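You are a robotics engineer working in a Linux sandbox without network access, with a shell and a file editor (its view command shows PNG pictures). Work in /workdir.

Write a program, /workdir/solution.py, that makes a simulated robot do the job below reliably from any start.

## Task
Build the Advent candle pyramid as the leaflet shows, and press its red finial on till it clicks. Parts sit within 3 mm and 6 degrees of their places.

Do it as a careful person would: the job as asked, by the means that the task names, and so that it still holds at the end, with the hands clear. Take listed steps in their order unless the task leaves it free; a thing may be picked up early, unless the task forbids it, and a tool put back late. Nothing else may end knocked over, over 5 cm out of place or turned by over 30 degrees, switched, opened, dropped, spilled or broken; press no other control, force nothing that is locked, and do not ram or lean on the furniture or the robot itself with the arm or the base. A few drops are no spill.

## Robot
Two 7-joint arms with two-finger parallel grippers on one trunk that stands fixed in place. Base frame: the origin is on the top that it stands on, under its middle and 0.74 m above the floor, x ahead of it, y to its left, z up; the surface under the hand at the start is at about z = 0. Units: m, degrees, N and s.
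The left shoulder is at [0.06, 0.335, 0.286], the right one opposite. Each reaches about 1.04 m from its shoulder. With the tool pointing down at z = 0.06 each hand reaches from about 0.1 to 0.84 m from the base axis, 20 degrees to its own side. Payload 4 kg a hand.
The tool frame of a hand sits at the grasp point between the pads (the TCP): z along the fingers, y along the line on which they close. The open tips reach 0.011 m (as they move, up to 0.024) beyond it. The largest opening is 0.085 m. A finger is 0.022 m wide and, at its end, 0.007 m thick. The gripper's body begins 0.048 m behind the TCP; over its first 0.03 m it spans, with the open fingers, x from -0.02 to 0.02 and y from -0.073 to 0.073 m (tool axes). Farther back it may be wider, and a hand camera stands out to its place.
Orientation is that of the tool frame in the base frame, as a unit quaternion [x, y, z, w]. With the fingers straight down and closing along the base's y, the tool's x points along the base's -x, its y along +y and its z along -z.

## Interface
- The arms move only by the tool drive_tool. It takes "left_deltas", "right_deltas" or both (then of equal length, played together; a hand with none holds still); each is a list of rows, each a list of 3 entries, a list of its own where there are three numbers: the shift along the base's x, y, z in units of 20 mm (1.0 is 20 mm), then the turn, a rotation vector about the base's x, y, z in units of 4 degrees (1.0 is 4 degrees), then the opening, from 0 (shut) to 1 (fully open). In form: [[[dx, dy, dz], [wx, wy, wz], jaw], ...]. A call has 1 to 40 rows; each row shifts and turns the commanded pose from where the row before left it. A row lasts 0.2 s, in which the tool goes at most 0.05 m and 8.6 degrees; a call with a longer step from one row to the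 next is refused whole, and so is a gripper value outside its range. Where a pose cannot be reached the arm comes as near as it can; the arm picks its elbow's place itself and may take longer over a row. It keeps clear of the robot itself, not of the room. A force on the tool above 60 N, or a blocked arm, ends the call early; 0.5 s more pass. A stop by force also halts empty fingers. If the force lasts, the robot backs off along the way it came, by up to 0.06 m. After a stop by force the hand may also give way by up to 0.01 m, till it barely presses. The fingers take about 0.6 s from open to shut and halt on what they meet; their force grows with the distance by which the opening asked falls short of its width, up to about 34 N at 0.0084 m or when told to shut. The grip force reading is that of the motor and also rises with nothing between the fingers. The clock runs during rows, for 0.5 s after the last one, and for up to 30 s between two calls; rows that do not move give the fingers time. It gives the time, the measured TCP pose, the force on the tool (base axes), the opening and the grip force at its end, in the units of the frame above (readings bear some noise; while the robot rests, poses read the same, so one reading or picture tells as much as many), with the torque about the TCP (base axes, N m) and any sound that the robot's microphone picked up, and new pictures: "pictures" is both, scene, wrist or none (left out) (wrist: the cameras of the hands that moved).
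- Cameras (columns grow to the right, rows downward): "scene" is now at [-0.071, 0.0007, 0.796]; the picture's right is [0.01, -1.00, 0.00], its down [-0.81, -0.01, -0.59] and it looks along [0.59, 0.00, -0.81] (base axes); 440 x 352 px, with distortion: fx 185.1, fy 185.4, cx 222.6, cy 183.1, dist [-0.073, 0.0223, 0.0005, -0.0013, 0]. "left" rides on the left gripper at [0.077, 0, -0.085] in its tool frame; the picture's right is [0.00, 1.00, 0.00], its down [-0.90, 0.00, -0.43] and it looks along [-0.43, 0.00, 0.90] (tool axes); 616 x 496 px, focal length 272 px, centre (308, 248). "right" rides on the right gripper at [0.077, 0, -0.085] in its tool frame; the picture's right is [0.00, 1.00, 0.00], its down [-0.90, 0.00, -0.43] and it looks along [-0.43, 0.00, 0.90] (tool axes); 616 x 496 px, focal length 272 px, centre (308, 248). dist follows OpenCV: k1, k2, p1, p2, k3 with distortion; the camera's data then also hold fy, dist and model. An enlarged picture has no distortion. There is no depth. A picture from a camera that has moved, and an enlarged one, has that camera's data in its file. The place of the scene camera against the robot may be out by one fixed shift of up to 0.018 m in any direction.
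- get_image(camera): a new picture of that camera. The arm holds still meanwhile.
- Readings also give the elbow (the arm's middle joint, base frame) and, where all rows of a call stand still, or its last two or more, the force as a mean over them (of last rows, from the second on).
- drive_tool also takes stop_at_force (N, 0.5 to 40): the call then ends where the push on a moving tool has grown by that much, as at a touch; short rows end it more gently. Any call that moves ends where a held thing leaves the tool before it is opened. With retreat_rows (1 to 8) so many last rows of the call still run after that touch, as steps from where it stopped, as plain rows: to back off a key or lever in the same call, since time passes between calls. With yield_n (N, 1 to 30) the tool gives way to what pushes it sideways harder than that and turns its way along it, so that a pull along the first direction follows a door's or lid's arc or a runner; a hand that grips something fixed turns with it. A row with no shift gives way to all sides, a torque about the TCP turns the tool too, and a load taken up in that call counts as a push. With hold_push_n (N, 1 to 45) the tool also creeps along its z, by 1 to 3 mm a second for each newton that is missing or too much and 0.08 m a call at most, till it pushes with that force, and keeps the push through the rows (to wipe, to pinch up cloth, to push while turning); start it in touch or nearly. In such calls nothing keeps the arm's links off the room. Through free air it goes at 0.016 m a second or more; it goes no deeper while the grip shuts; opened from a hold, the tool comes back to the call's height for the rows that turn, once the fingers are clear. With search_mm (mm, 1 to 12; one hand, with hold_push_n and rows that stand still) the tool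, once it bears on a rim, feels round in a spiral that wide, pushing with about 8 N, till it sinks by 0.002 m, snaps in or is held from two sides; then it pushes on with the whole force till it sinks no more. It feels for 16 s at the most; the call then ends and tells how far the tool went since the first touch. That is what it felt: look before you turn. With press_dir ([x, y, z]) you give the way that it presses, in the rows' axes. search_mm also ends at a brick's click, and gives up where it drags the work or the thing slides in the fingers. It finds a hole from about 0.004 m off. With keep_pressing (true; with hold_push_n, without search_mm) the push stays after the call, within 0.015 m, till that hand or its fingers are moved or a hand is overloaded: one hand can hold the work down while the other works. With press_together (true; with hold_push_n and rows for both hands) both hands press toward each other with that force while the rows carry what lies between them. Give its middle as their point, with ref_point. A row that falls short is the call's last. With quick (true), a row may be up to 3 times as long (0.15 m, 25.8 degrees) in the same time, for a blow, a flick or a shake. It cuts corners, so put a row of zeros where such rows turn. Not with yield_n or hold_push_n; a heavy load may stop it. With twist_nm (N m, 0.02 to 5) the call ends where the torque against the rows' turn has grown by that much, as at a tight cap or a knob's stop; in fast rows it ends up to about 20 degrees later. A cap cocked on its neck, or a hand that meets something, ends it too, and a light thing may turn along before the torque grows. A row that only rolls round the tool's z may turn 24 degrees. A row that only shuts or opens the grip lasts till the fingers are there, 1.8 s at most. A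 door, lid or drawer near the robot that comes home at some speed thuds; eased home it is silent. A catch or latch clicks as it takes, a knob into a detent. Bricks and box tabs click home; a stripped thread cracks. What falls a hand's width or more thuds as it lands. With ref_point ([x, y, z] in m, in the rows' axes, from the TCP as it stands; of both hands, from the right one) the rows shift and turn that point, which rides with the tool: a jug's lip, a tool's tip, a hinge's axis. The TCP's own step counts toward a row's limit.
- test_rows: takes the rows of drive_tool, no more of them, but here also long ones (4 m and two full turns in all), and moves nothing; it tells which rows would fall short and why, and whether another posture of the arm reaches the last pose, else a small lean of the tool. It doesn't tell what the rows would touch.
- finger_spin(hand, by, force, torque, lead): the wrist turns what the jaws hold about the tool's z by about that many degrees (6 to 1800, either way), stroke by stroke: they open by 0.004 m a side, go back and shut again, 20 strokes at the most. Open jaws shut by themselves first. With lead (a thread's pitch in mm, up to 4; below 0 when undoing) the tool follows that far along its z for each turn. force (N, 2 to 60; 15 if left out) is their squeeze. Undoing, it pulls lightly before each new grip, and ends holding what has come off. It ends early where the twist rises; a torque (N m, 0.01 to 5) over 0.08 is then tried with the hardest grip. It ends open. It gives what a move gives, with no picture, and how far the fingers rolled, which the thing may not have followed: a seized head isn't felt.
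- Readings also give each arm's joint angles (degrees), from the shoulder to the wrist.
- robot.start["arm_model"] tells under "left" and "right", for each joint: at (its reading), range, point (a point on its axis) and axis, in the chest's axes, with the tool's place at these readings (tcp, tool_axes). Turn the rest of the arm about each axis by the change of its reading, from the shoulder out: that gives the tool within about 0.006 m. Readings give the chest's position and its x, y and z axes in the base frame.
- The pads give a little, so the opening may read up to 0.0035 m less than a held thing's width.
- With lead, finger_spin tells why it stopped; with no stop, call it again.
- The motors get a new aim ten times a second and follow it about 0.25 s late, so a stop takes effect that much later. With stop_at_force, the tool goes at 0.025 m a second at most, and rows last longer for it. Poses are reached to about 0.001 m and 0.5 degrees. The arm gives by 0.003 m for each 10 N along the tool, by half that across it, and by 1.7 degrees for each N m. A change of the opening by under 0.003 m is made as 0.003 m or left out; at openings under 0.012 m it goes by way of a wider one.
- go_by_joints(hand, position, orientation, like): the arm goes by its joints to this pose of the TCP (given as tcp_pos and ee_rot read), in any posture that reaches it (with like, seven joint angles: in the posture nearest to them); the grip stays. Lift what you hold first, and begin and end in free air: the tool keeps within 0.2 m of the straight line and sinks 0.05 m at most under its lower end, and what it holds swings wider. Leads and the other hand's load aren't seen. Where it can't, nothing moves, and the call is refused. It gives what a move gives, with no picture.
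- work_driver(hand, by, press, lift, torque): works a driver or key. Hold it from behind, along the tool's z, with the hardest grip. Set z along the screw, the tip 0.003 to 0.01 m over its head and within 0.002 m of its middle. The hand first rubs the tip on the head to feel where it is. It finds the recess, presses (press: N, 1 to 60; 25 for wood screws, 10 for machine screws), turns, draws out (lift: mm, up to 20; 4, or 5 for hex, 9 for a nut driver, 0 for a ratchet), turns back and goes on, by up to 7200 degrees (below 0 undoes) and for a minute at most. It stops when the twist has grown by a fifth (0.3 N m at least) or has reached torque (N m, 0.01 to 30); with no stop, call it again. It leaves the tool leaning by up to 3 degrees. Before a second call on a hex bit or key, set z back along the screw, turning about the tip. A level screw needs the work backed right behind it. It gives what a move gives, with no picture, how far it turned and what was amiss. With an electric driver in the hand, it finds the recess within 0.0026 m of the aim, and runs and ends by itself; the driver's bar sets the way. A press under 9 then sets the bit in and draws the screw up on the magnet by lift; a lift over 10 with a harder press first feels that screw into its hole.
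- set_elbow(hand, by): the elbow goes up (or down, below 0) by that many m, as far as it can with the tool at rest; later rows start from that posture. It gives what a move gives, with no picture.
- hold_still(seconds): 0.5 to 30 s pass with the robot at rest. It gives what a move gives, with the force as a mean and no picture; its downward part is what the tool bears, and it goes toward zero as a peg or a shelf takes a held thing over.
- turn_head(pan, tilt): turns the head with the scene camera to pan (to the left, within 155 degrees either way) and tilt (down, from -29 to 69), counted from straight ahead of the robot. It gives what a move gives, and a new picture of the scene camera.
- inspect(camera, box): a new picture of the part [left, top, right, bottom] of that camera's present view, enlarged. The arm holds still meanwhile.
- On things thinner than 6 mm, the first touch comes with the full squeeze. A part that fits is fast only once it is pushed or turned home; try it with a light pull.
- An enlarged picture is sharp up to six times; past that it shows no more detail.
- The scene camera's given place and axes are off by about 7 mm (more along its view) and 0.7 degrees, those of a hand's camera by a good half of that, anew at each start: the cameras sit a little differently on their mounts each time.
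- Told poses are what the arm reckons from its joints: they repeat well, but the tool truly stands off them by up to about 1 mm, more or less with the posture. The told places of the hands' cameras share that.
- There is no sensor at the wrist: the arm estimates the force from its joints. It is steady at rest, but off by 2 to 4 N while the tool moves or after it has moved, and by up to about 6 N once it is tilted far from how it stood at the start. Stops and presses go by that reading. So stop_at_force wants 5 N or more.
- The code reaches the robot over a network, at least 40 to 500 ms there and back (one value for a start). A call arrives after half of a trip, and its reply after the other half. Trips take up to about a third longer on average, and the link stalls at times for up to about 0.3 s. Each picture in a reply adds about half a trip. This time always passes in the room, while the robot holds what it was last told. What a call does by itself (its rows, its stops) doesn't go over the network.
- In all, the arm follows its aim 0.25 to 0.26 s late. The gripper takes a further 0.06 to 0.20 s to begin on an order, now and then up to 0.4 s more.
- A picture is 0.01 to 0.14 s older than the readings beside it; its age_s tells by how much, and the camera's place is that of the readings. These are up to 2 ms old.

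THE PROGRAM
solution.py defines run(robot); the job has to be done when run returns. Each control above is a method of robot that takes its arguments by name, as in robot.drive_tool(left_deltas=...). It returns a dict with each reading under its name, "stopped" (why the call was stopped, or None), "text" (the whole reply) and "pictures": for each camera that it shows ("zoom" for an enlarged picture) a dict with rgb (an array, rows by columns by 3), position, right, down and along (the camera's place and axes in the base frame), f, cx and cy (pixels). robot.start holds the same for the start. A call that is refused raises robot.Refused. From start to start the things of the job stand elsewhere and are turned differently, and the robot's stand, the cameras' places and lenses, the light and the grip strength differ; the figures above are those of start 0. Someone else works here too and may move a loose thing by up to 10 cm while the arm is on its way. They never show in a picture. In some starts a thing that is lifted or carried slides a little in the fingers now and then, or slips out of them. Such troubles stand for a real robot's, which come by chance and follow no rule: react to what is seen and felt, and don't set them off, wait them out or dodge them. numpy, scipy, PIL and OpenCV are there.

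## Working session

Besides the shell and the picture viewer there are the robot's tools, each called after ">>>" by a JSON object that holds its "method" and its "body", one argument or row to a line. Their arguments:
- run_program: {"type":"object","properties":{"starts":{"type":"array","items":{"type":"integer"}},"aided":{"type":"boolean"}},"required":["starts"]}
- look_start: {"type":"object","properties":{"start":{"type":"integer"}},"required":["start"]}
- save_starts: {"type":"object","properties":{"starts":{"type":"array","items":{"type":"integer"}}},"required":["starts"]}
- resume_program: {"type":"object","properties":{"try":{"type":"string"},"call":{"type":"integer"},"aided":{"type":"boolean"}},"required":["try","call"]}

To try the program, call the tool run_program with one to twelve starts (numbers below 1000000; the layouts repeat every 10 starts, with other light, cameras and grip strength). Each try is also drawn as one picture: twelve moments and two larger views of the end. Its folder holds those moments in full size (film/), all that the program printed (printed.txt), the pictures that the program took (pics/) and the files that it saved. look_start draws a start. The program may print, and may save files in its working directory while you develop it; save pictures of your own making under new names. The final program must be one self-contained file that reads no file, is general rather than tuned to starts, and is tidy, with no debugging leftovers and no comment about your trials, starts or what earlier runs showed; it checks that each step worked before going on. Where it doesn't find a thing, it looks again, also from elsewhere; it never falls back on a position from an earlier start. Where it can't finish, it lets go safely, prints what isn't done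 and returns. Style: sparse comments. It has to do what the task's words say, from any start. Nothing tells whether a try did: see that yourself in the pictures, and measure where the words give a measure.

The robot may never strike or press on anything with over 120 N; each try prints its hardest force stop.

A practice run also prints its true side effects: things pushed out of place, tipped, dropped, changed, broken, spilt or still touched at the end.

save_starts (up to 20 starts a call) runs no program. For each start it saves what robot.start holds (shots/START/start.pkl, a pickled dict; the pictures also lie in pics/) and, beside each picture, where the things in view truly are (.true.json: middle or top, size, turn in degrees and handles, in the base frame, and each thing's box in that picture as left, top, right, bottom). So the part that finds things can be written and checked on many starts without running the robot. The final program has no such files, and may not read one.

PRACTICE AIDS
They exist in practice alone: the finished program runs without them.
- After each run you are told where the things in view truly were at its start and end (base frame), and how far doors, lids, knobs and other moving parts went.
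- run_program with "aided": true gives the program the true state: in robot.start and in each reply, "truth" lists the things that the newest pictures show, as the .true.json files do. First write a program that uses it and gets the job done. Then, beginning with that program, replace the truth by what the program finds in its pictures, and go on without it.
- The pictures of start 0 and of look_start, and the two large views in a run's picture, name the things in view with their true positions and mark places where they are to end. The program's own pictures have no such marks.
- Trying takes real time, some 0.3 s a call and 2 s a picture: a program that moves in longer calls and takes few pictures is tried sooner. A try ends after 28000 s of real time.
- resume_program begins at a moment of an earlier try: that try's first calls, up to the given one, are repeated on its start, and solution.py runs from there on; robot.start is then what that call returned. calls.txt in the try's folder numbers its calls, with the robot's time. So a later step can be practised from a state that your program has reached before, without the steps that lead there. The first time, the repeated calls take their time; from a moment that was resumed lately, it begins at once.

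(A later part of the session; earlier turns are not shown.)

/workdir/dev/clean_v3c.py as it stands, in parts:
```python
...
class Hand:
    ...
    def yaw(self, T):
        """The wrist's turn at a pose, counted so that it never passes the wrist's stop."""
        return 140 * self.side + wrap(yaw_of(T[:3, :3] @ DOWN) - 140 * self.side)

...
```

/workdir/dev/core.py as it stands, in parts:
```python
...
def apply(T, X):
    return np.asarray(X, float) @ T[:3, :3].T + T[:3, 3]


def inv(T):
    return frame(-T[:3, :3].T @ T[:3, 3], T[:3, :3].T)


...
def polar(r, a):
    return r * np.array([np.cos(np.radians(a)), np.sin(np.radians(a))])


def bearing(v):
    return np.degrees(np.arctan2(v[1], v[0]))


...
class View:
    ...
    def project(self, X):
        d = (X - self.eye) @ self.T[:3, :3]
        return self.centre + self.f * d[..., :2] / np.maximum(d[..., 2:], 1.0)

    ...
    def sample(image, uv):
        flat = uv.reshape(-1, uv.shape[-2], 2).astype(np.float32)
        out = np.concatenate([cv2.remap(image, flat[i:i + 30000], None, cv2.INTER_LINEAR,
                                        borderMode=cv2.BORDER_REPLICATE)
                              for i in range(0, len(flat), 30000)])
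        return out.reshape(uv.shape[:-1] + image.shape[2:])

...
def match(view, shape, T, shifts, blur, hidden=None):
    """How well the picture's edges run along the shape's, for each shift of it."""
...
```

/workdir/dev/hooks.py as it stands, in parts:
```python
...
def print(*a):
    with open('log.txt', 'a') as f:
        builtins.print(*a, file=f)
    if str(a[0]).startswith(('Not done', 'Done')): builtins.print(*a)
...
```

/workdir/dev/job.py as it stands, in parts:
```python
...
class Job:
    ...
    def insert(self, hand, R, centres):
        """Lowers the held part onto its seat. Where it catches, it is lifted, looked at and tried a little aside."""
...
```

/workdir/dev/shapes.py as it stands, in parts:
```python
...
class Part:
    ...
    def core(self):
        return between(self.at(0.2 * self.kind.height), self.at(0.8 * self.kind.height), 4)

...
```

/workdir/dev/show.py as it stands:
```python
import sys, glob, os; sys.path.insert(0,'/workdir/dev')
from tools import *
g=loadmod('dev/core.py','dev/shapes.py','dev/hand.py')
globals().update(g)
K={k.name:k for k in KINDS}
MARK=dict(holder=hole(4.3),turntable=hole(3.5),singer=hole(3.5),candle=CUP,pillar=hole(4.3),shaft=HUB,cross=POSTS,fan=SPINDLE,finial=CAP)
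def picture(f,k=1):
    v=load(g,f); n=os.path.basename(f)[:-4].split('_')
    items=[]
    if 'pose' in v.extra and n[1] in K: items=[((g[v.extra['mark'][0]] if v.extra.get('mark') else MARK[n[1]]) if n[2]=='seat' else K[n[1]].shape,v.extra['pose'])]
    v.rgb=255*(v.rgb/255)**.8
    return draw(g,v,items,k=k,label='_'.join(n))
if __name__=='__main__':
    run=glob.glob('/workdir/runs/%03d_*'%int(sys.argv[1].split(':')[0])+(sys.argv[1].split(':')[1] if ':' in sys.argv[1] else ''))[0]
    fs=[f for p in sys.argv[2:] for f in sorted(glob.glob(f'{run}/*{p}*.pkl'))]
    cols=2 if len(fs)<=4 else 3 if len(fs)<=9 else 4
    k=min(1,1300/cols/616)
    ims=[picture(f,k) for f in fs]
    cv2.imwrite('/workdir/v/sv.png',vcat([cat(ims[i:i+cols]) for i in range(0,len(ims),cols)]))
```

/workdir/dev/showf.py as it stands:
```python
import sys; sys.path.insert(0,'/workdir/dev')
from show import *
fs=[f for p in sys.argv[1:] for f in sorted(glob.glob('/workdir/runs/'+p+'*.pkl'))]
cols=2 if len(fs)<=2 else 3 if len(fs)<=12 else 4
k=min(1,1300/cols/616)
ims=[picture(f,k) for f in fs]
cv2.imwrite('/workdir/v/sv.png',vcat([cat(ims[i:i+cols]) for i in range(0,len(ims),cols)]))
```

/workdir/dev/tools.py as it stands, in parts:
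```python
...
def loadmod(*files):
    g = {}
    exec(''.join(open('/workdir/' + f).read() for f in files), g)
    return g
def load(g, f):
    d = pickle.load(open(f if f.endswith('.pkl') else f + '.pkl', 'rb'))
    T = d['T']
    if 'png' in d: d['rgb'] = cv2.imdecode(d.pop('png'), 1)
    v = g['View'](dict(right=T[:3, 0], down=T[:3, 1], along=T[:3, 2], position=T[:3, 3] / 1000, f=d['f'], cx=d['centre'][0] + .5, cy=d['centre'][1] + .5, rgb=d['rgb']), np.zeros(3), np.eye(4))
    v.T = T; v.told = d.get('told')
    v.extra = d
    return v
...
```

View /workdir/v/sv.png

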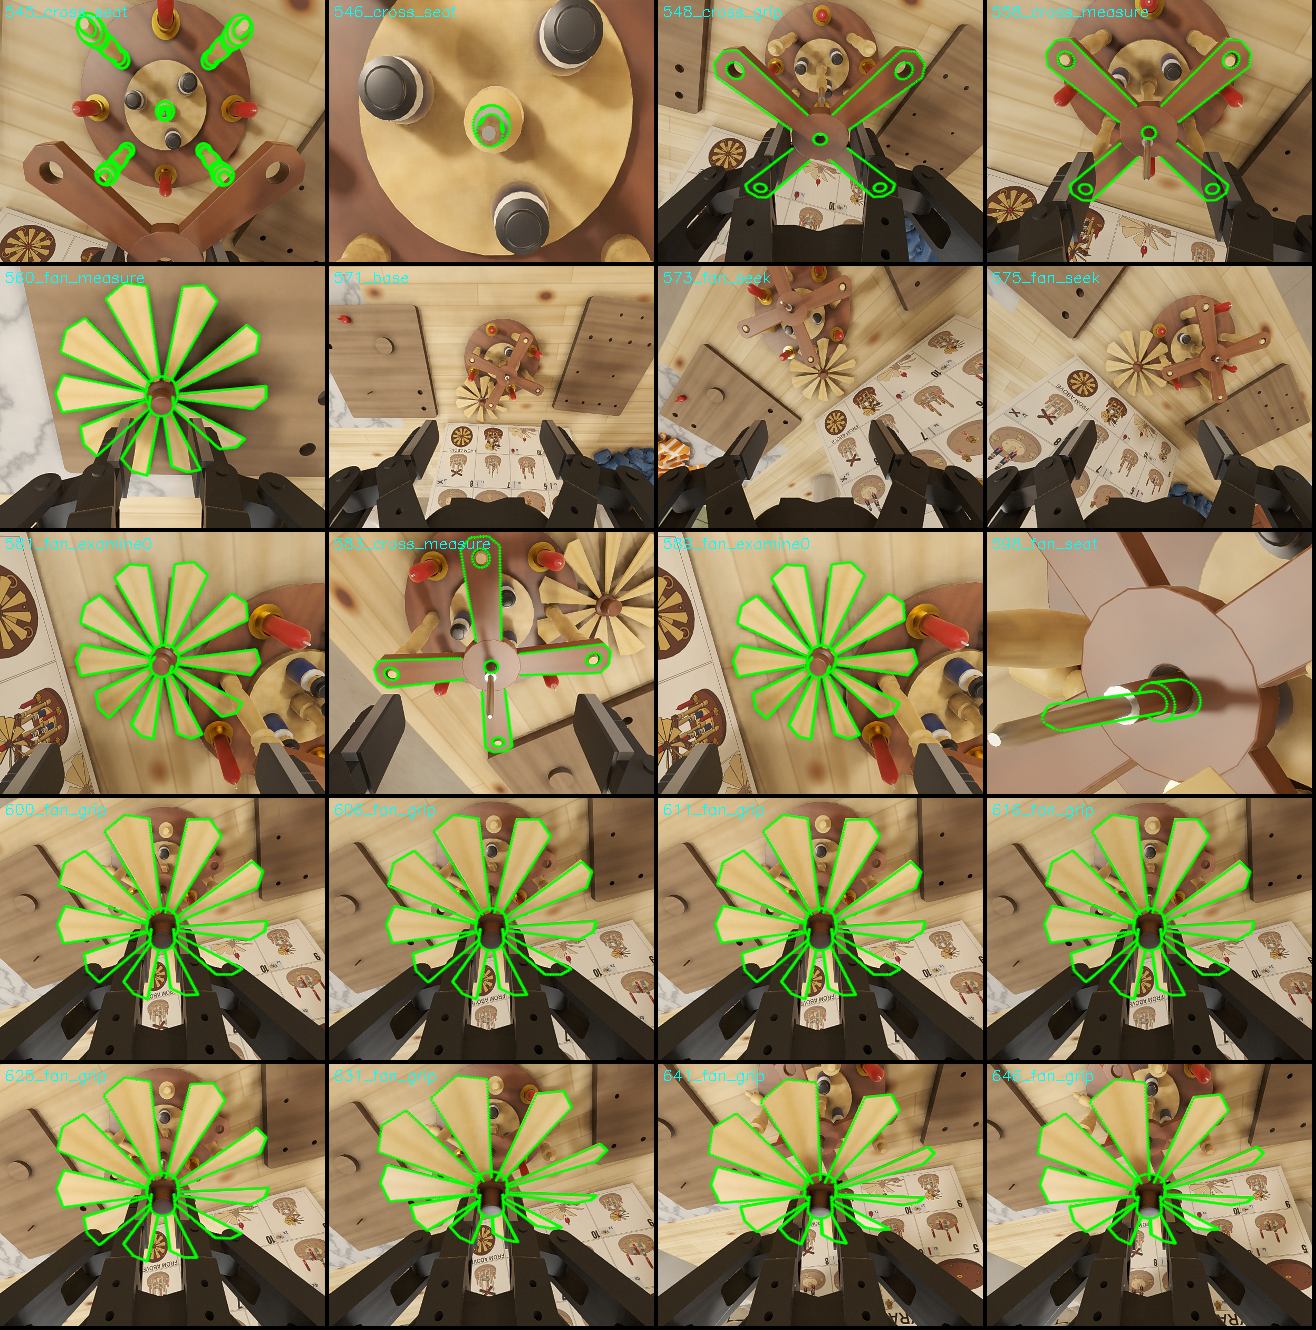

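```bash
cd /workdir && for s in 600 601 602 605 607 609 610 611; do python3 dev/story.py 031 $s 900; done
```

```text
== 031_start600
DROP candle [423 112 115] S ex[407 132 27] t179 low-9.5 0.49 @can332 ex[407 132 27] t179 low-10 0.59 grips38 closed(0,14) i OK
DROP finial [569 154 177] S ex[574 183 18] t178 low4.3 0.59 @fan607 OK
== 031_start601
DROP shaft [494 -152 238]
A singer has been knocked out of its seat.
S ex[542 -131 33] t70 low2.0 0.40 ex[568 -73 40] t92 low31 0.26 @sin485 UN-pil closed(0,15) i UN-pil closed(0,15) i UN-pil closed(0,15) SLID i UN-pil closed(0,15) i ex[588 -48 55] t0.1 low25 0.55 S ex[568 -72 41] t93 low31 0.29 ex[568 -73 40] t92 low31 0.30 grips0 ex[542 -131 32] t70 low1.8 0.54 grips33 closed(20,8.8) lay !the shaft slipped out of the fingers
S ex[571 -160 7.55] t89 low0.7 0.44 ex[588 -48 55] t0.1 low25 0.55 S ex[566 -71 41] t92 low31 0.29 @sin637 ex[588 -48 56] t0.3 low25 0.54 S ex[567 -72 40] t92 low30 0.33 ex[567 -72 40] t92 low31 0.34 S X0.13 ex[567 -71 40] t92 low31 0.32 grips0 UN-can closed(0,13) i ex[588 -48 55] t0.5 low24 0.44 S ex[566 -71 40] t92 low31 0.31 ex[567 -71 40] t92 low30 0.33 S X0.04 ex[537 -26 55] t0.3 low25 0.51 ex[537 -26 56] t0.2 low25 0.54 grips0 UN-sin closed(0,18) i ex[588 -48 55] t0.4 low25 0.50 S ex[566 -71 40] t91 low31 0.31 ex[566 -72 40] t91 low31 0.33 S X0.06 ex[567 -71 41] t91 low31 0.33 ex[588 -48 55] t0.1 low25 0.57 S ex[567 -71 40] t91 low30 0.34 S X0.05 X0.07 X0.06 X0.06 X0.03 X0.04 S X0.01 X0.03 X0.06 S S X0.06 X0.04 X0.05 X0.04 X0.03 S X0.04 X0.03 X0.04 X0.03 X0.03
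Not done, as the fallen singer is nowhere to be seen. Still to be set: singer, singer, candle, pillar, pillar, pillar, pillar, shaft, cross, fan, finial
== 031_start602
DROP candle [425 141 105] S ex[414 130 5.9] t90 low-1.2 0.62 @can281 ex[414 130 5.83] t90 low-1.4 0.57 grips46 closed(0,13) offer0.73 closed(45,13) i OK
DROP cross [498 -35 241]
A pillar has been knocked out of its seat.
A singer has been knocked out of its seat.
A singer has been knocked out of its seat.
A singer has been knocked out of its seat.
S ex[519 26 44] t169 low28 0.48 X0.04 S ex[579 -0.08 39] t93 low29 0.26 X0.03 S ex[564 -69 34] t109 low20 0.26 X0.05 ex[578 -0.24 39] t93 low29 0.25 S ex[612 -43 33] t107 low20 0.24 ex[578 0.14 39] t93 low29 0.21 X0.08 X0.07 S ex[564 -69 33] t109 low20 0.30 S X0.06 X0.05 X0.03 X0.03 X0.06 X0.03 S X0.04 X0.00 X0.03 X0.04 X0.01 S X0.06 X0.13 X0.05 S X0.07 X0.05 X0.03 X0.05 S [813 drive_tool] right hand out of reach, approached as far as the arm can: row  X0.01
Not done, as the fallen singer is nowhere to be seen. Still to be set: singer, singer, singer, pillar, shaft, cross, fan, finial
== 031_start605
DROP cross [491 58 185] S ex[496 81 18] t11 low10 0.59 @sha528 OK
DROP finial [532 -5.3 253] S X0.07 X0.03 X0.06 X0.08 X0.03 X0.09 S ex[453 -86 43] t8.2 low28 0.20 X0.07 ex[561 -123 43] t14 low28 0.19 ex[596 -15 44] t12 low29 0.18 S ex[560 -123 43] t6.9 low28 0.19 X0.07 S ex[675 237 7.39] t117 low0.1 0.67 @fan699 OK
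== 031_start607
DROP pillar [450 -168 222] S ex[548 -185 7.31] t90 low-0.7 0.54 @pil414 ex[548 -185 7.79] t90 low-0.1 0.59 grips34 closed(0,15) offer0.40 closed(45,15) i OK
DROP cross [483 134 179] S ex[490 159 28] t170 low10 0.55 @sha583 OK
== 031_start609
DROP candle [508 330 115] S ex[515 367 43] t179 low5.9 0.64 @can321 ex[516 368 43] t179 low6.2 0.65 grips38 closed(0,13) i OK
DROP shaft [469 -151 239]
A singer has been knocked out of its seat.
S ex[469 -94 31] t70 low1.2 0.40 ex[469 -95 31] t70 low1.1 0.45 ex[276 -92 7.94] t87 low-1.7 0.15 X0.12 ex[469 -94 33] t70 low2.3 0.40 X0.14 S X0.06 ex[468 -93 25] t81 low8.6 0.21 X0.14 S ex[469 -8.96 39] t93 low30 0.28 @sin589 UN-pil closed(0,15) i UN-pil closed(0,15) i UN-pil closed(0,15) i UN-pil closed(0,15) i ex[469 -8.82 39] t93 low29 0.29 grips4 closed(0,20) offer0.67 closed(47,17) i OK
== 031_start610
DROP holder [584 -102 99] S ex[587 -93 34] t34 low16 0.41 @hol123 ex[587 -93 33] t34 low15 0.42 grips35 t- t- t- t- closed(24,19) i i i i i i i i i i i i i i i i i i !the holder did not go in
@hol267 SLID i i i i i i i i i i i i i i i i i i !the holder did not go in
@hol378 i i i i i i i i i i i i i i i i i i !the holder did not go in
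@hol498 i i i i i i i i i i i i i i i i i i !the holder did not go in
@hol619 i i i i i i i i i i i i i i i i i i !the holder did not go in
@hol751 i i i i i i i i SWUNG i i i i i i i i OK
DROP singer [526 -101 138] S ex[501 -81 28] t93 low19 0.32 @sin1022 ex[501 -81 29] t93 low20 0.32 grips2 closed(40,20) offer0.68 closed(67,17) SLID i !the singer does not face the right way
stock20 @sin1121 OK
!the singer does not face the right way
stock20 @sin1177 OK
== 031_start611
DROP turntable [453 -289 228] S ex[451 -310 42] t0.2 low15 0.55 @tur177 ex[451 -310 42] t0.2 low15 0.58 grips31 closed(0,16) i OK
DROP singer [590 -213 102] S ex[639 -182 9.17] t92 low-0.2 0.33 @sin235 ex[639 -182 8.82] t92 low-0.6 0.29 S ex[639 -182 9.03] t94 low-0.8 0.32 grips40 closed(0,20) offer0.62 closed(46,18) i OK
```

```bash
cd /workdir && awk '/^DROP/{n++} n>=1' runs/031_start603/log.txt | grep -v "test lean" | cut -c1-200 | sed -n 1,26p; ls runs/031_start603 | awk -F_ '$1>=470 && $1<=520' | tr '\n' ' '; python3 dev/showf.py $(ls runs/031_start603/*.pkl | awk -F/ '{split($3,a,"_"); if (a[1]>=470 && a[1]<=512) print $2"/"$3}' | sed 's/.pkl//' | grep "base\|pillar" | head -16)
```

```text
DROP pillar row 13 [ 511.9 -136.6  289.5]
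   [466 drive_tool] the held thing left the tool
Trouble: the pillar slipped out of the fingers
base right [518.82 -49.04  20.  ] yaw 3.7 score 0.62
 turn 0.6 moved [ 0.81 -0.02 -0.04] by 119.5 score 0.73
 measure pillar [450.7  -52.86  20.02] moved [0.06 0.76 0.01] yaw -41.4 score 0.56 share 0.68
 measure pillar [586.91 -45.25  20.  ] moved [ 1.01  1.14 -0.  ] yaw -41.4 score 0.15 share 0.23
 measure pillar [590.1  -44.47  20.  ] moved [ 4.2   1.93 -0.  ] yaw -41.4 score 0.26 share 0.21
 measure pillar [582.79 -44.87  20.  ] moved [-3.11  1.53 -0.  ] yaw -41.4 score 0.25 share 0.24
A pillar has been knocked out of its seat.
 measure pillar [515.08  19.11  20.03] moved [0.57 1.31 0.03] yaw -41.4 score 0.64 share 0.74
 measure candle [572.96  10.32  23.93] moved [ 0.1  -0.14 -0.01] yaw 3.6 score 0.79 share 0.88
 measure candle [459.42   3.89  23.94] moved [-0.05 -0.25  0.01] yaw 3.6 score 0.82 share 0.90
 measure candle [ 579.83 -103.49   23.95] moved [ 0.48 -1.21 -0.  ] yaw 3.6 score 0.74 share 0.82
 measure candle [ 466.33 -108.99   23.94] moved [ 0.78 -1.01  0.  ] yaw 3.6 score 0.75 share 0.85
 measure singer [505.17 -77.47  31.  ] moved [ 0.66 -0.21  0.  ] yaw -117.1 score 0.73 share 0.76
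 measure singer [501.58 -22.92  31.01] moved [ 0.43 -0.53  0.01] yaw 123.1 score 0.73 share 0.74
 measure singer [551.03 -47.11  31.  ] moved [ 1.   -0.69  0.  ] yaw 5.7 score 0.78 share 0.77
 seek [ 511.17 -137.36] 73s 560,-99,31:0.58 560,-96,8:0.27 556,-107,4:0.25 556,-110,17:0.24 553,-121,26:0.23 559,-80,22:0.12 546,-142,18:0.12 559,-82,18:0.11
 examine pillar [ 557.98 -110.51   30.65] tilt 93.8 axis [-0.25 -0.97 -0.07] low 19.1 [0.39 1.   0.11 1.   0.39 1.   0.4  1.   0.1  1.   0.09 1.  ]
 examine pillar [569.87 -63.52  30.68] tilt 94.6 axis [ 0.25  0.97 -0.08] low 18.4 [0.05 1.   0.06 1.   0.05 1.   0.07 1.   0.06 1.   0.07 1.  ]
 seek [560.  -46.4] 65s 557,-104,9:0.22 519,-205,15:0.15 538,-207,14:0.15 486,-203,15:0.15 519,-206,14:0.14 445,-200,18:0.13 499,-206,13:0.13 500,-206,13:0.13
 examine pillar [ 558.15 -110.29   31.06] tilt 94.3 axis [-0.25 -0.97 -0.08] low 19.1 [0.06 1.   0.33 1.   0.33 1.   0.33 1.   0.34 1.   0.33 1.  ]
 examine pillar [ 546.6  -155.8    32.39] tilt 81.0 axis [-0.22 -0.96  0.16] low 14.3 [0.03 1.   0.03 1.   0.03 1.   0.03 1.   0.03 1.   0.06 1.  ]
 examine pillar [ 546.97 -156.21   28.72] tilt 81.3 axis [-0.18 -0.97  0.15] low 11.0 [0.03 1.   0.04 1.   0.04 1.   0.04 1.   0.04 1.   0.06 1.  ]
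 examine pillar [ 482.38 -202.85    8.75] tilt 96.3 axis [ 0.99 -0.05 -0.11] low -5.0 [0.03 1.   0.03 1.   0.04 1.   0.04 1.   0.03 1.   0.04 1.  ]
470_base.pkl 471_turntable_turn.pkl 473_pillar_measure.pkl 475_pillar_measure.pkl 477_pillar_measure.pkl 479_pillar_measure.pkl 481_pillar_measure.pkl 483_candle_measure.pkl 485_candle_measure.pkl 487_candle_measure.pkl 489_candle_measure.pkl 491_singer_measure.pkl 493_singer_measure.pkl 495_singer_measure.pkl 497_pillar_seek.pkl 499_pillar_seek.pkl 505_pillar_examine0.pkl 505_pillar_examine1.pkl 505_pillar_examine2.pkl 511_pillar_examine0.pkl 511_pillar_examine1.pkl 511_pillar_examine2.pkl 513_pillar_seek.pkl 515_pillar_seek.pkl 
```

View /workdir/v/sv.png

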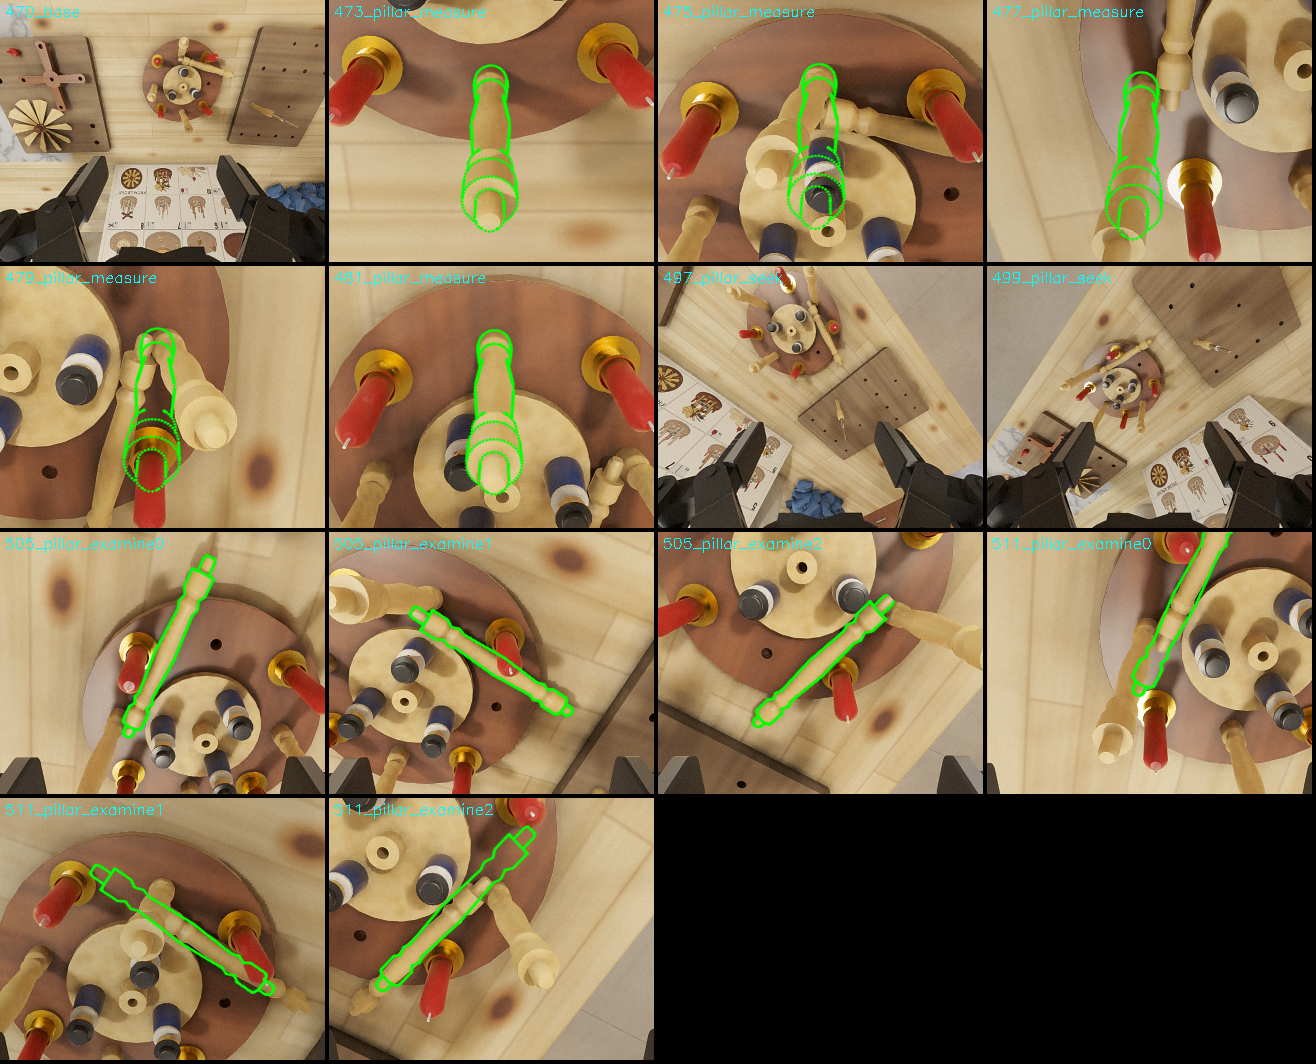

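```bash
cd /workdir && awk '/^DROP/{n++} n>=1' runs/031_start610/log.txt | grep -v "test lean" | grep -v "drive_tool" | cut -c1-200 | sed -n 1,28p;  python3 dev/showf.py $(ls runs/031_start610/*.pkl | awk -F/ '{split($3,a,"_"); if (a[1]>=125 && a[1]<=185 || a[1]>=740 && a[1]<=770) print $2"/"$3}' | sed 's/.pkl//' | head -12)
```

```text
DROP holder row 9 [ 584.6 -102.7   99.2]
Trouble: the holder slipped out of the fingers
base right [543.77 -33.84  20.  ] yaw -14.1 score 0.76
 measure holder [503.01  35.13  19.94] moved [ 0.45  0.27 -0.06] yaw 1.3 score 0.62 share 0.72
 measure holder [613.31   7.6   19.95] moved [ 0.55 -0.78 -0.05] yaw 46.3 score 0.63 share 0.66
 seek [ 560.   -102.93] 18s 587,-93,31:0.39 500,36,23:0.37 584,-100,8:0.30 540,-30,6:0.21 542,-32,15:0.20 644,-130,-9:0.15 641,-129,10:0.13 474,-128,1:0.12
 examine holder [587.09 -93.16  34.63] tilt 34.5 axis [0.14 0.55 0.82] low 16.3 [0.41 1.   0.24 1.   0.25 1.   0.11 1.   0.41 1.   0.25 1.  ]
holder call 123
 examine holder [587.05 -93.54  33.73] tilt 34.5 axis [0.14 0.55 0.82] low 15.4 [0.42 1.   0.17 1.   0.2  1.   0.21 1.   0.2  1.   0.41 1.  ]
 clear grips 35
   [130 test_rows] right hand would fall short: row 4 (row 4: joint 6 at its end (1 is at the shoulder); short by 0.005 m and 5.0 degrees; another posture of the arm reaches the last pose)
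   [131 test_rows] right hand would fall short: row 4 (row 4: joint 6 at its end (1 is at the shoulder); short by 0.006 m and 4.0 degrees; another posture of the arm reaches the last pose)
   [132 test_rows] right hand would fall short: row 14, 15 (row 14: joint 6 at its end (1 is at the shoulder); short by 0.005 m and 7.0 degrees; another posture of the arm reaches the last 
   [133 test_rows] right hand would fall short: row 15, 16 (row 15: joint 6 at its end (1 is at the shoulder); short by 0.002 m and 7.0 degrees; another posture of the arm reaches the last 
   [134 test_rows] every row is in reach
 chose z 8 play 13 drawback 4 room 30.0
 closed yaw -134 lean 24 gap 19.8 [0.1 2.1 2.1] off [-0.02 -0.35 -0.06]
   [142 test_rows] every row is in reach
 chose z 5 play 13 drawback 0 room 30.0
 seat yaw -179 [581.8  -97.34  20.  ] moved [-3.57  4.76 -0.  ] score 0.44 share 0.43
 grip [-1.72  0.27 31.22] moved [-0.   -0.07  0.  ] [ 0.64  0.   -0.  ] score 0.44 share 0.55 gap 19.8 | slid [-1.69 -0.19 -0.35] [ 1.5 -8.   0.1] 0.46 vs 0.44 share 0
 insert gate 11 [-0.11  0.26 14.43] -> [0.29 0.46 9.93] [-0.5  0.2  0.5] True
 grip [-1.72  0.2  31.22] moved [-0.    0.01  0.  ] [ 0.13  0.   -0.  ] score 0.46 share 0.51 gap 19.8 | slid [-0.75 -0.19 -0.86] [ 1.5 -8.   0.1] 0.48 vs 0.46 share 0
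 insert gate 11 [ 0.38  0.14 13.63] -> [0.08 0.35 9.53] [-1.1  0.5  0.2] True
 grip [-1.72  0.22 31.22] moved [-0.   -0.27  0.  ] [ 1.3  0.  -0. ] score 0.45 share 0.45 gap 19.8 | slid [-0.14 -0.38  1.09] [ 3.   4.  -0.1] 0.47 vs 0.45 share 0
 insert gate 11 [ 0.98  0.32 14.13] -> [1.78 0.31 9.73] [-0.7  0.7  0.9] True
 grip [-1.72 -0.06 31.22] moved [-0.  0.  0.] [ 0.18 -0.   -0.  ] score 0.46 share 0.45 gap 19.8 | slid [-1.3  -0.38 -0.57] [  2.99 -11.     0.29] 0.48 vs 0.46 share 0
 insert gate 11 [ 0.68  1.12 13.84] -> [0.88 1.46 9.74] [0.4 0.4 2.3] True
```

View /workdir/v/sv.png

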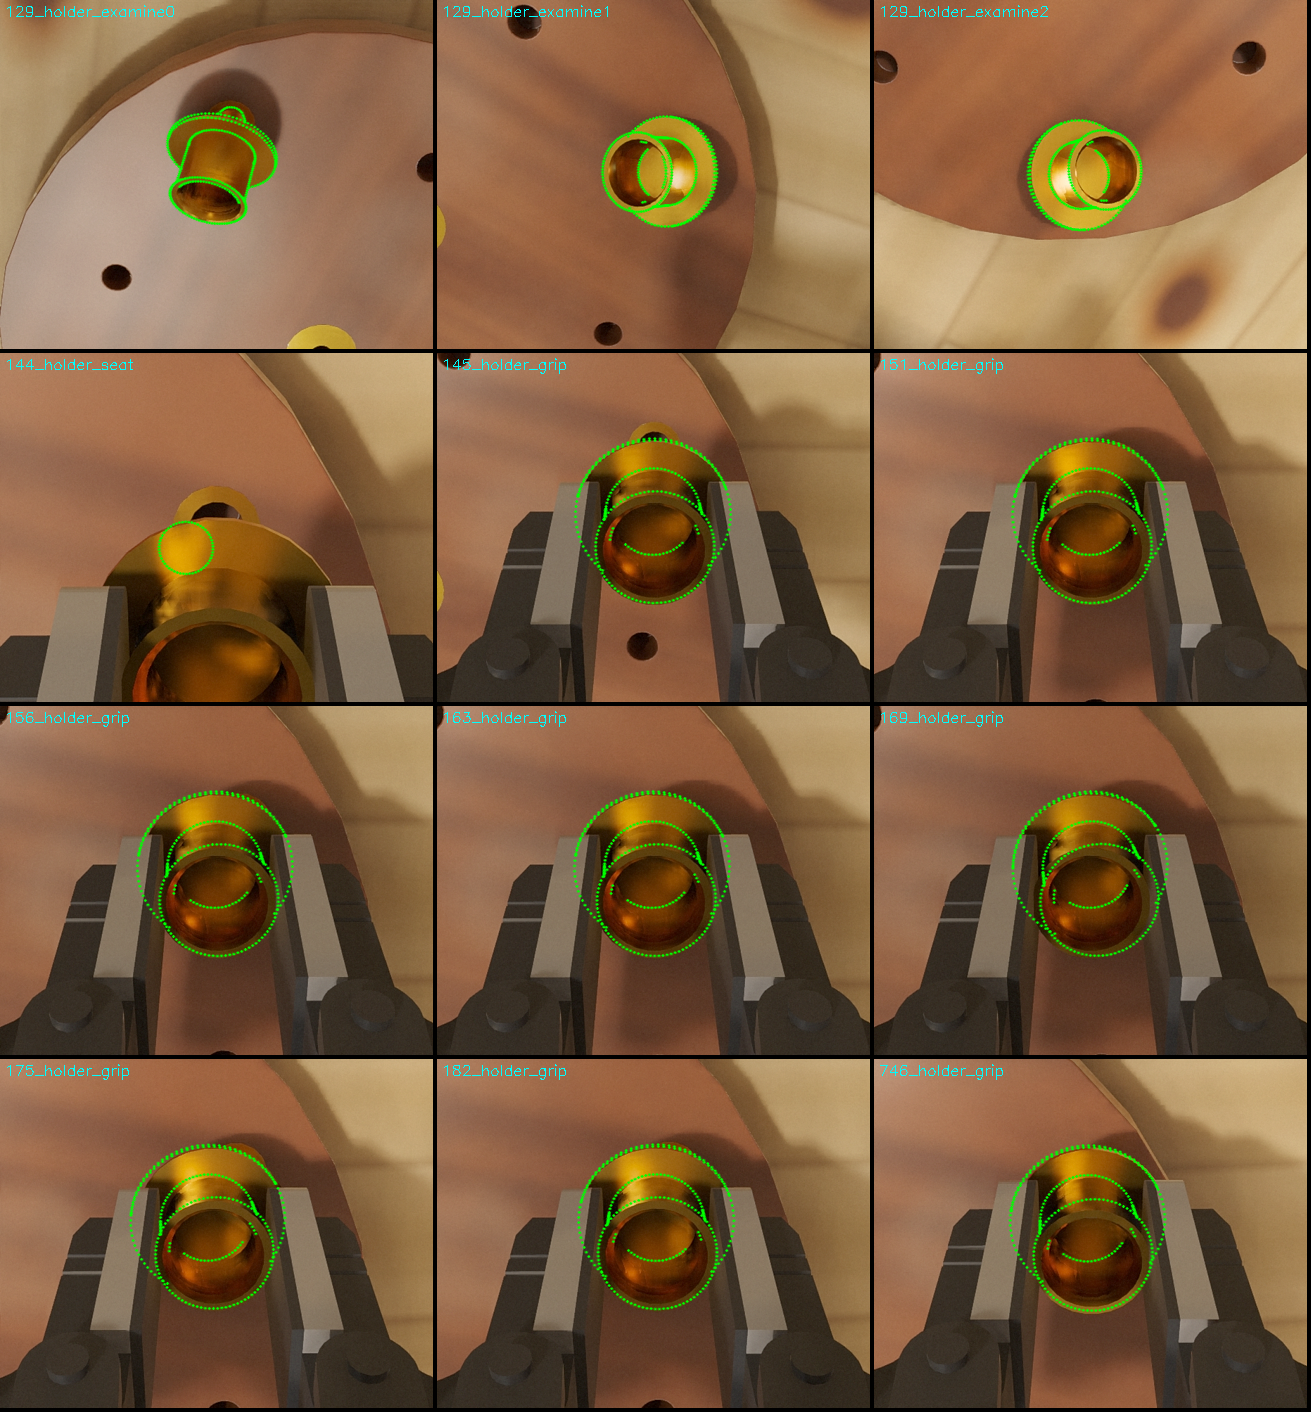

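```bash
cd /workdir && awk '/^singer call 1022/{n++} n>=1' runs/031_start610/log.txt | grep -v "test lean" | grep -v "drive_tool\|test_rows" | cut -c1-170 | sed -n 1,120p | grep -v "^ chose\|^ measure singer" | head -90; python3 - <<'EOF'
import glob,re,collections,numpy as np
S=collections.defaultdict(list)
for f in glob.glob('/workdir/runs/0[23][0-9]_*/log.txt'):
    if int(f.split('/')[3][:3])<24: continue
    kind=None;k=0
    for l in open(f):
        m=re.match(r'(\w+) call',l)
        if m: kind=m[1];k=0
        m=re.match(r' seat yaw.*moved \[(.*)\] score (\S+) share (\S+)',l)
        if m:
            d=np.hypot(*map(float,m[1].split()[:2])); S[kind+(str(k%2) if kind=='cross' else '')].append((float(m[2]),float(m[3]),d,f.split('/')[3])); k+=1
for k,r in S.items():
    r.sort(key=lambda x:x[0]*x[1]); print(k,len(r),'median %.2f %.2f'%r[len(r)//2][:2],' '.join('%.2f/%.2f/%.1f@%s'%(a,b,c,d.replace('_start',':')) for a,b,c,d in r[:9]), 'maxd',np.sort([x[2] for x in r])[-6:].round(1))
EOF
```

```text
singer call 1022
 examine singer [501.12 -81.9   29.62] tilt 93.2 axis [-0.56  0.83 -0.06] low 20.1 [0.32 1.   0.05 1.   0.32 1.   0.06 1.   0.32 1.   0.04 1.  ]
 clear grips 2
 closed yaw -236 lean 40 gap 20.5 [-1.5 -0.5  1.3] off [-0.24 -0.01 -0.5 ]
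 offered singer [-0.03 -0.54 -0.24] [-0.66  0.04 -0.1 ] score 0.68 share 0.62
 closed yaw 179 lean 67 gap 17.9 [-0.4  0.1 -0.3] off [-0.25  0.26  0.  ]
 seat yaw 179 [514.82 -53.41  31.  ] moved [ 0.66  0.12 -0.  ] score 0.87 share 0.98
 seat yaw 179 [514.56 -53.48  30.99] moved [-0.26 -0.06 -0.  ] score 0.87 share 0.97
SLID
 grip [-0.08  0.   47.9 ] moved [-0.    0.37  2.11] [ 0.34 -0.    0.  ] score 0.60 share 0.66 gap 17.6 | slid [ 0.   -0.63  2.49] [ 1.5  0.  -0. ] 0.60 vs 0.60 share 0
 insert gate 6.5 [-0.35  0.3   9.5 ] -> [-0.15  0.1  -0.6 ] [-0.2  0.   2.4] False
 turn -0.2 moved [-0.18  0.25 -0.  ] by -0.0 score 0.76
 turn -0.2 moved [-0.01  0.02  0.05] by -0.0 score 0.78
 turn -0.2 moved [ 0.64  0.37 -0.08] by 0.0 score 0.77
 turn -0.2 moved [-0.71 -0.92 -0.12] by -0.0 score 0.76
 turn -0.3 moved [ 0.14 -0.1  -0.03] by -0.0 score 0.78
 turn -0.2 moved [ 0.32  1.13 -0.09] by 0.1 score 0.75
 turn -0.3 moved [-0.53 -0.43  0.02] by -0.1 score 0.73
 turn -0.3 moved [ 0.31 -0.45 -0.15] by 0.0 score 0.73
 turn -0.2 moved [ 0.54  0.92 -0.09] by 0.1 score 0.77
 turn -0.5 moved [-0.45 -0.12 -0.02] by -0.3 score 0.76
Trouble: the singer does not face the right way
base left [537.48 -31.99  20.  ] yaw -15.8 score 0.73
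 turn -0.3 moved [ 0.42 -0.78 -0.06] by 120.2 score 0.78
tray [470.03 309.1   16.  ] yaw -0.0 score 0.82 (154, 134.5)
tray [ 475.01 -308.72   16.  ] yaw -1.5 score 0.56 (149.5, 109.5)
found 20 fan 0.78 can 0.74 can 0.73 can 0.72 can 0.70 cro 0.64 pil 0.59 pil 0.57 fin 0.56 pil 0.55 pil 0.54 sha 0.43 | false sha 0.24 fin 0.23 fin 0.22
singer call 1121
 turn -0.3 moved [ 0.19 -1.41 -0.02] by -0.0 score 0.74
 turn -0.3 moved [-0.18  1.18 -0.08] by 0.1 score 0.73
 turn -0.2 moved [ 0.67 -0.38 -0.06] by 0.1 score 0.74
 turn -0.2 moved [-0.44 -0.03  0.02] by -0.1 score 0.75
 turn -0.3 moved [-0.06  0.36 -0.01] by -0.1 score 0.72
 turn -0.3 moved [ 0.35  0.01 -0.09] by 0.1 score 0.74
 turn -0.3 moved [-0.25 -0.2   0.01] by 0.0 score 0.75
 check singer off [-0.02  0.72 -0.  ] error 37.9 orbit 0
 closed yaw -174 lean 0 gap 17.9 [-1.1  0.8  2. ] off [ 0.12  0.26 -0.06]
 turn 0.1 moved [ 0.3  -0.14  0.03] by 0.3 score 0.76
 turn 0.1 moved [ 0.02 -0.03  0.04] by 0.0 score 0.76
 turn 0.2 moved [-0.57  0.18  0.02] by 0.1 score 0.73
Trouble: the singer does not face the right way
base right [538.04 -31.4   20.  ] yaw -15.8 score 0.71
 turn -0.0 moved [ 0.14  0.12 -0.01] by 119.8 score 0.77
tray [ 475.   -308.56   16.  ] yaw -1.4 score 0.56 (149.5, 109.5)
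tray [469.67 309.04  16.  ] yaw 0.0 score 0.82 (154, 134.5)
found 20 fan 0.79 can 0.73 can 0.71 can 0.71 can 0.69 cro 0.60 pil 0.58 pil 0.56 fin 0.55 pil 0.54 pil 0.52 sha 0.45 | false sha 0.22 sin 0.22 sin 0.22
singer call 1177
 turn 0.3 moved [-0.62  0.06 -0.01] by 0.3 score 0.75
 turn -0.0 moved [ 0.96  1.04 -0.19] by -0.3 score 0.76
 check singer off [-0.36  0.33 -0.  ] error -5.6 orbit 0
 closed yaw 185 lean 0 gap 17.6 [1.1 0.5 1.1] off [ 0.24 -0.04  0.04]
 turn -0.4 moved [-0.1  -0.19 -0.02] by -0.4 score 0.76
 turn -0.4 moved [ 0.03 -0.03  0.08] by 0.0 score 0.77
 turn -0.3 moved [ 0.09  0.54 -0.05] by 0.1 score 0.76
 check singer off [ 0.59  0.18 -0.01] error 3.8 orbit 0
 closed yaw 175 lean 0 gap 17.9 [-0.4  1.   1.4] off [-0.02  0.09 -0.26]
 turn -0.4 moved [ 0.01 -0.35 -0.06] by -0.2 score 0.76
 turn -0.4 moved [-0.07  0.02 -0.03] by 0.0 score 0.76
 turn -0.3 moved [ 0.29  0.17 -0.02] by 0.1 score 0.76
 check singer off [-0.85  0.69 -0.01] error 2.0 orbit 0
candle call 1221
 measure candle [405.14 209.84   3.98] moved [ 1.47  0.8  -0.02] yaw 0.0 score 0.82 share 0.86
 closed yaw 180 lean 0 gap 14.1 [ 1.6 -0.3  0.4] off [ 0.06  0.15 -0.3 ]
 seat yaw 177 [466.08 -67.91  23.98] moved [ 0.69 -0.05 -0.03] score 0.65 share 0.63
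 seat yaw 177 [466.58 -67.42  23.95] moved [ 0.5   0.49 -0.03] score 0.65 share 0.67
 grip [-0.39  0.51 58.99] moved [-0.    0.14  0.  ] [-0.14 -0.    0.  ] score 0.73 share 0.75 gap 14.1 | slid [-1.   0.   1.5] [0. 0. 0.] 0.73 vs 0.73 share 0
 insert gate 15 [ 0.13 -0.06 17.46] -> [ 0.31 -0.28  0.16] [0.5 0.5 4.6] False
 measure candle [466.56 -67.48  23.93] moved [-0.02 -0.06 -0.02] yaw -0.8 score 0.72 share 0.86
 check candle off [ 1.17  0.38 -0.06] error 0.0 orbit 0
candle call 1247
 measure candle [350.01 209.78   3.98] moved [ 0.34  0.74 -0.02] yaw 0.0 score 0.77 share 0.85
 closed yaw 180 lean 0 gap 14.1 [1.7 1.8 1. ] off [0.49 0.15 0.  ]
 seat yaw 178 [ 573.82 -101.55   23.98] moved [ 0.57  0.42 -0.02] score 0.67 share 0.61
 seat yaw 178 [ 573.65 -101.83   23.94] moved [-0.17 -0.28 -0.03] score 0.65 share 0.64
 grip [-0.71  0.57 59.29] moved [-0.    0.05  0.  ] [-0.1 -0.  -0. ] score 0.70 share 0.73 gap 14.1 | slid [-0.26  0.    2.01] [-0.  1. -0.] 0.71 vs 0.70 share 0
 insert gate 15 [ 0.07  0.23 17.86] -> [ 0.08 -0.01 -0.24] [0.9 0.7 0.8] False
 measure candle [ 573.87 -101.58   23.92] moved [ 0.23  0.25 -0.02] yaw -0.8 score 0.70 share 0.85
 check candle off [ 0.63  0.39 -0.06] error 0.0 orbit 0
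candle call 1271
 measure candle [535.6  414.85   3.99] moved [-0.08 -0.19 -0.01] yaw 0.0 score 0.79 share 0.86
holder 219 median 0.95 0.99 0.14/0.15/3.8@030:508 0.42/0.37/3.5@028:8 0.39/0.41/6.1@031:610 0.44/0.43/5.9@031:610 0.38/0.51/4.5@031:610 0.42/0.47/3.9@031:610 0.44/0.47/6.1@031:610 0.51/0.52/3.5@031:610 0.93/0.99/0.4@028:0 maxd [3.9 4.2 4.5 5.9 6.1 6.1]
turntable 51 median 0.93 0.99 0.91/0.99/0.4@024:102 0.91/0.99/1.9@031:611 0.91/0.99/1.1@026:4 0.92/0.99/0.2@025:201 0.92/0.99/0.4@028:3 0.92/0.99/0.6@030:502 0.92/0.99/0.3@025:200 0.92/0.99/0.7@031:608 0.92/0.99/0.3@025:202 maxd [1.1 1.6 1.9 2.2 2.2 3. ]
singer 292 median 0.87 0.96 0.15/0.16/6.5@030:508 0.21/0.27/1.5@030:506 0.26/0.24/5.8@030:506 0.25/0.27/6.1@030:506 0.25/0.28/0.9@030:506 0.25/0.32/0.2@030:506 0.26/0.31/0.4@030:506 0.27/0.30/0.2@030:506 0.28/0.29/0.2@030:506 maxd [4.5 5.8 6.1 6.5 6.5 6.5]
candle 392 median 0.62 0.68 0.60/0.51/0.7@024:100 0.63/0.54/1.0@024:100 0.62/0.55/1.1@031:611 0.61/0.56/0.3@024:105 0.64/0.54/0.3@024:107 0.63/0.55/1.1@031:604 0.62/0.56/0.2@031:601 0.61/0.57/0.5@024:103 0.66/0.53/1.9@031:608 maxd [1.7 1.8 1.8 1.9 1.9 2. ]
pillar 432 median 0.88 0.96 0.13/0.16/3.4@030:508 0.12/0.20/4.4@030:503 0.29/0.23/3.3@030:503 0.29/0.24/3.6@030:503 0.28/0.25/4.0@030:503 0.28/0.27/4.0@030:503 0.28/0.27/4.0@030:503 0.28/0.27/3.9@030:503 0.30/0.26/3.8@030:503 maxd [4.2 4.3 4.3 4.4 4.5 4.7]
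shaft 82 median 0.76 0.91 0.67/0.84/1.0@024:107 0.67/0.87/0.3@025:201 0.69/0.86/0.2@030:501 0.68/0.88/1.0@028:7 0.70/0.86/0.2@031:611 0.72/0.84/1.6@024:107 0.71/0.87/0.9@025:201 0.71/0.87/0.1@028:1 0.70/0.89/0.3@031:607 maxd [1.7 1.9 1.9 1.9 2.  2.1]
cross0 44 median 0.64 0.49 0.57/0.39/1.4@024:106 0.60/0.40/2.3@028:4 0.53/0.47/0.7@024:104 0.51/0.49/1.1@028:7 0.60/0.43/1.4@024:103 0.54/0.48/1.2@024:104 0.62/0.42/0.6@024:101 0.57/0.46/0.7@024:104 0.60/0.45/1.0@024:105 maxd [1.6 1.6 1.7 1.8 1.9 2.3]
cross1 44 median 0.74 0.95 0.76/0.73/1.9@031:607 0.64/0.89/0.4@028:5 0.64/0.89/0.6@030:508 0.69/0.85/0.5@025:203 0.69/0.86/0.6@024:101 0.67/0.91/0.4@030:500 0.69/0.89/0.5@028:7 0.68/0.92/1.0@030:502 0.68/0.92/0.3@028:2 maxd [1.  1.  1.1 1.1 1.2 1.9]
fan 38 median 0.59 0.85 -0.03/0.09/7.2@030:508 0.39/0.24/6.3@031:608 0.57/0.82/1.2@031:611 0.60/0.79/2.5@028:4 0.59/0.81/0.4@025:201 0.55/0.87/0.9@024:107 0.57/0.85/1.8@025:203 0.60/0.81/2.5@031:608 0.58/0.84/1.0@024:102 maxd [2.2 2.3 2.5 2.5 6.3 7.2]
finial 33 median 0.49 0.68 0.43/0.63/1.0@024:105 0.45/0.63/0.4@024:106 0.43/0.66/0.5@024:102 0.49/0.58/0.9@030:501 0.49/0.59/0.6@031:607 0.45/0.65/0.5@025:203 0.50/0.60/1.0@030:500 0.47/0.64/0.4@024:103 0.45/0.67/0.7@031:611 maxd [1.  1.  1.  1.  1.1 1.3]
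```

```bash
cd /workdir && cat > dev/t_face.py <<'EOF'
import sys,glob,re,os; sys.path.insert(0,'/workdir/dev')
from tools import *
g=loadmod('dev/core.py','dev/shapes.py','dev/hand.py'); globals().update(g)
def redness(view,T):
    angles = bearing(apply(inv(T), view.eye)) + np.arange(-70, 71)
    X = np.array([[(*polar(6.8, a), z) for a in angles] for z in np.arange(31, 35, 0.3)])
    _, a, b = view.sample(view.lab, view.project(apply(T, X))).T
    red = np.maximum(a - 0.5 * np.abs(b) - 4, 0).sum(1)
    e=apply(inv(T), view.eye)-[0,0,33]
    return red.max(), red.argmax()-70, np.degrees(np.arctan2(e[2],np.hypot(*e[:2])))
if __name__=='__main__':
  for d in sorted(glob.glob('runs/'+sys.argv[1])):
    out=[]
    for f in sorted(glob.glob(d+'/*_singer_measure.pkl'), key=lambda f:int(os.path.basename(f).split('_')[0])):
        v=load(g,f); r,a,e=redness(v,v.extra['pose'])
        out.append('%s:%.0f(%d,e%.0f)'%(os.path.basename(f).split('_')[0],r,a,e) if len(sys.argv)>2 else '%.0f'%r)
    print(d[5:],' '.join(out))
EOF
python3 dev/t_face.py '031_start610' v; python3 dev/t_face.py '02[45]*';  python3 dev/showf.py $(ls runs/031_start610/*.pkl | awk -F/ '{split($3,a,"_"); if (a[1]>=1065 && a[1]<=1110) print $2"/"$3}' | sed 's/.pkl//' | grep singer_measure | head -9)
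```

```text
031_start610 895:99(-1,e73) 897:124(-3,e62) 918:92(46,e62) 929:123(-18,e62) 940:117(-15,e62) 942:99(-3,e72) 944:107(-3,e62) 965:155(-4,e62) 980:0(-70,e62) 983:0(-70,e62) 986:151(15,e62) 988:114(-3,e62) 1002:0(-70,e62) 1004:121(-17,e62) 1076:0(-70,e62) 1079:0(-70,e62) 1082:0(-70,e62) 1085:0(-70,e62) 1088:0(-70,e62) 1091:0(-70,e63) 1094:0(-70,e62) 1097:0(-70,e62) 1100:0(-70,e63) 1103:0(-70,e62) 1124:0(-70,e62) 1127:0(-70,e62) 1130:0(-70,e61) 1133:0(-70,e62) 1136:0(-70,e62) 1139:0(-70,e62) 1142:71(-64,e62) 1153:0(-70,e62) 1156:0(-70,e62) 1159:0(-70,e62) 1180:0(-70,e62) 1183:136(-30,e63) 1196:0(-70,e62) 1199:0(-70,e62) 1202:118(-46,e62) 1215:0(-70,e61) 1218:0(-70,e62) 1221:123(-44,e62)
024_start100 101 121 113 92 115 159 0 0 152 117 135
024_start101 102 134 125 112 123 172 0 0 134 120 125
024_start102 81 104 99 75 110 137 103 121
024_start103 99 127 137 103 123 159 114 128
024_start104 120 153 138 130 155 161 0 0 170 137 146
024_start105 75 123 121 80 115 149 114 105
024_start106 99 116 103 111 94 104 102 0 0 143 108 127
024_start107 105 122 137 120 126 145 132 130
024_start108 0 70 106 97 116 137 0 0 146 132 99
024_start109 83 130 115 91 124 157 121 42 95 0 0 104
024_start111 94 124 89 133 87 120 135 0 0 98 122 128
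024_start112 89 116 95 83 122 98 0 0 128 115 132
025_start200 86 123 114 93 125 146 0 0 74 0 110 0 0 113 125 135
025_start201 78 109 113 80 111 139 121 118
025_start202 90 144 116 93 114 156 0 0 165 124 145
025_start203 99 128 137 99 125 157 0 0 134 0 99 0 0 94 135 126
```

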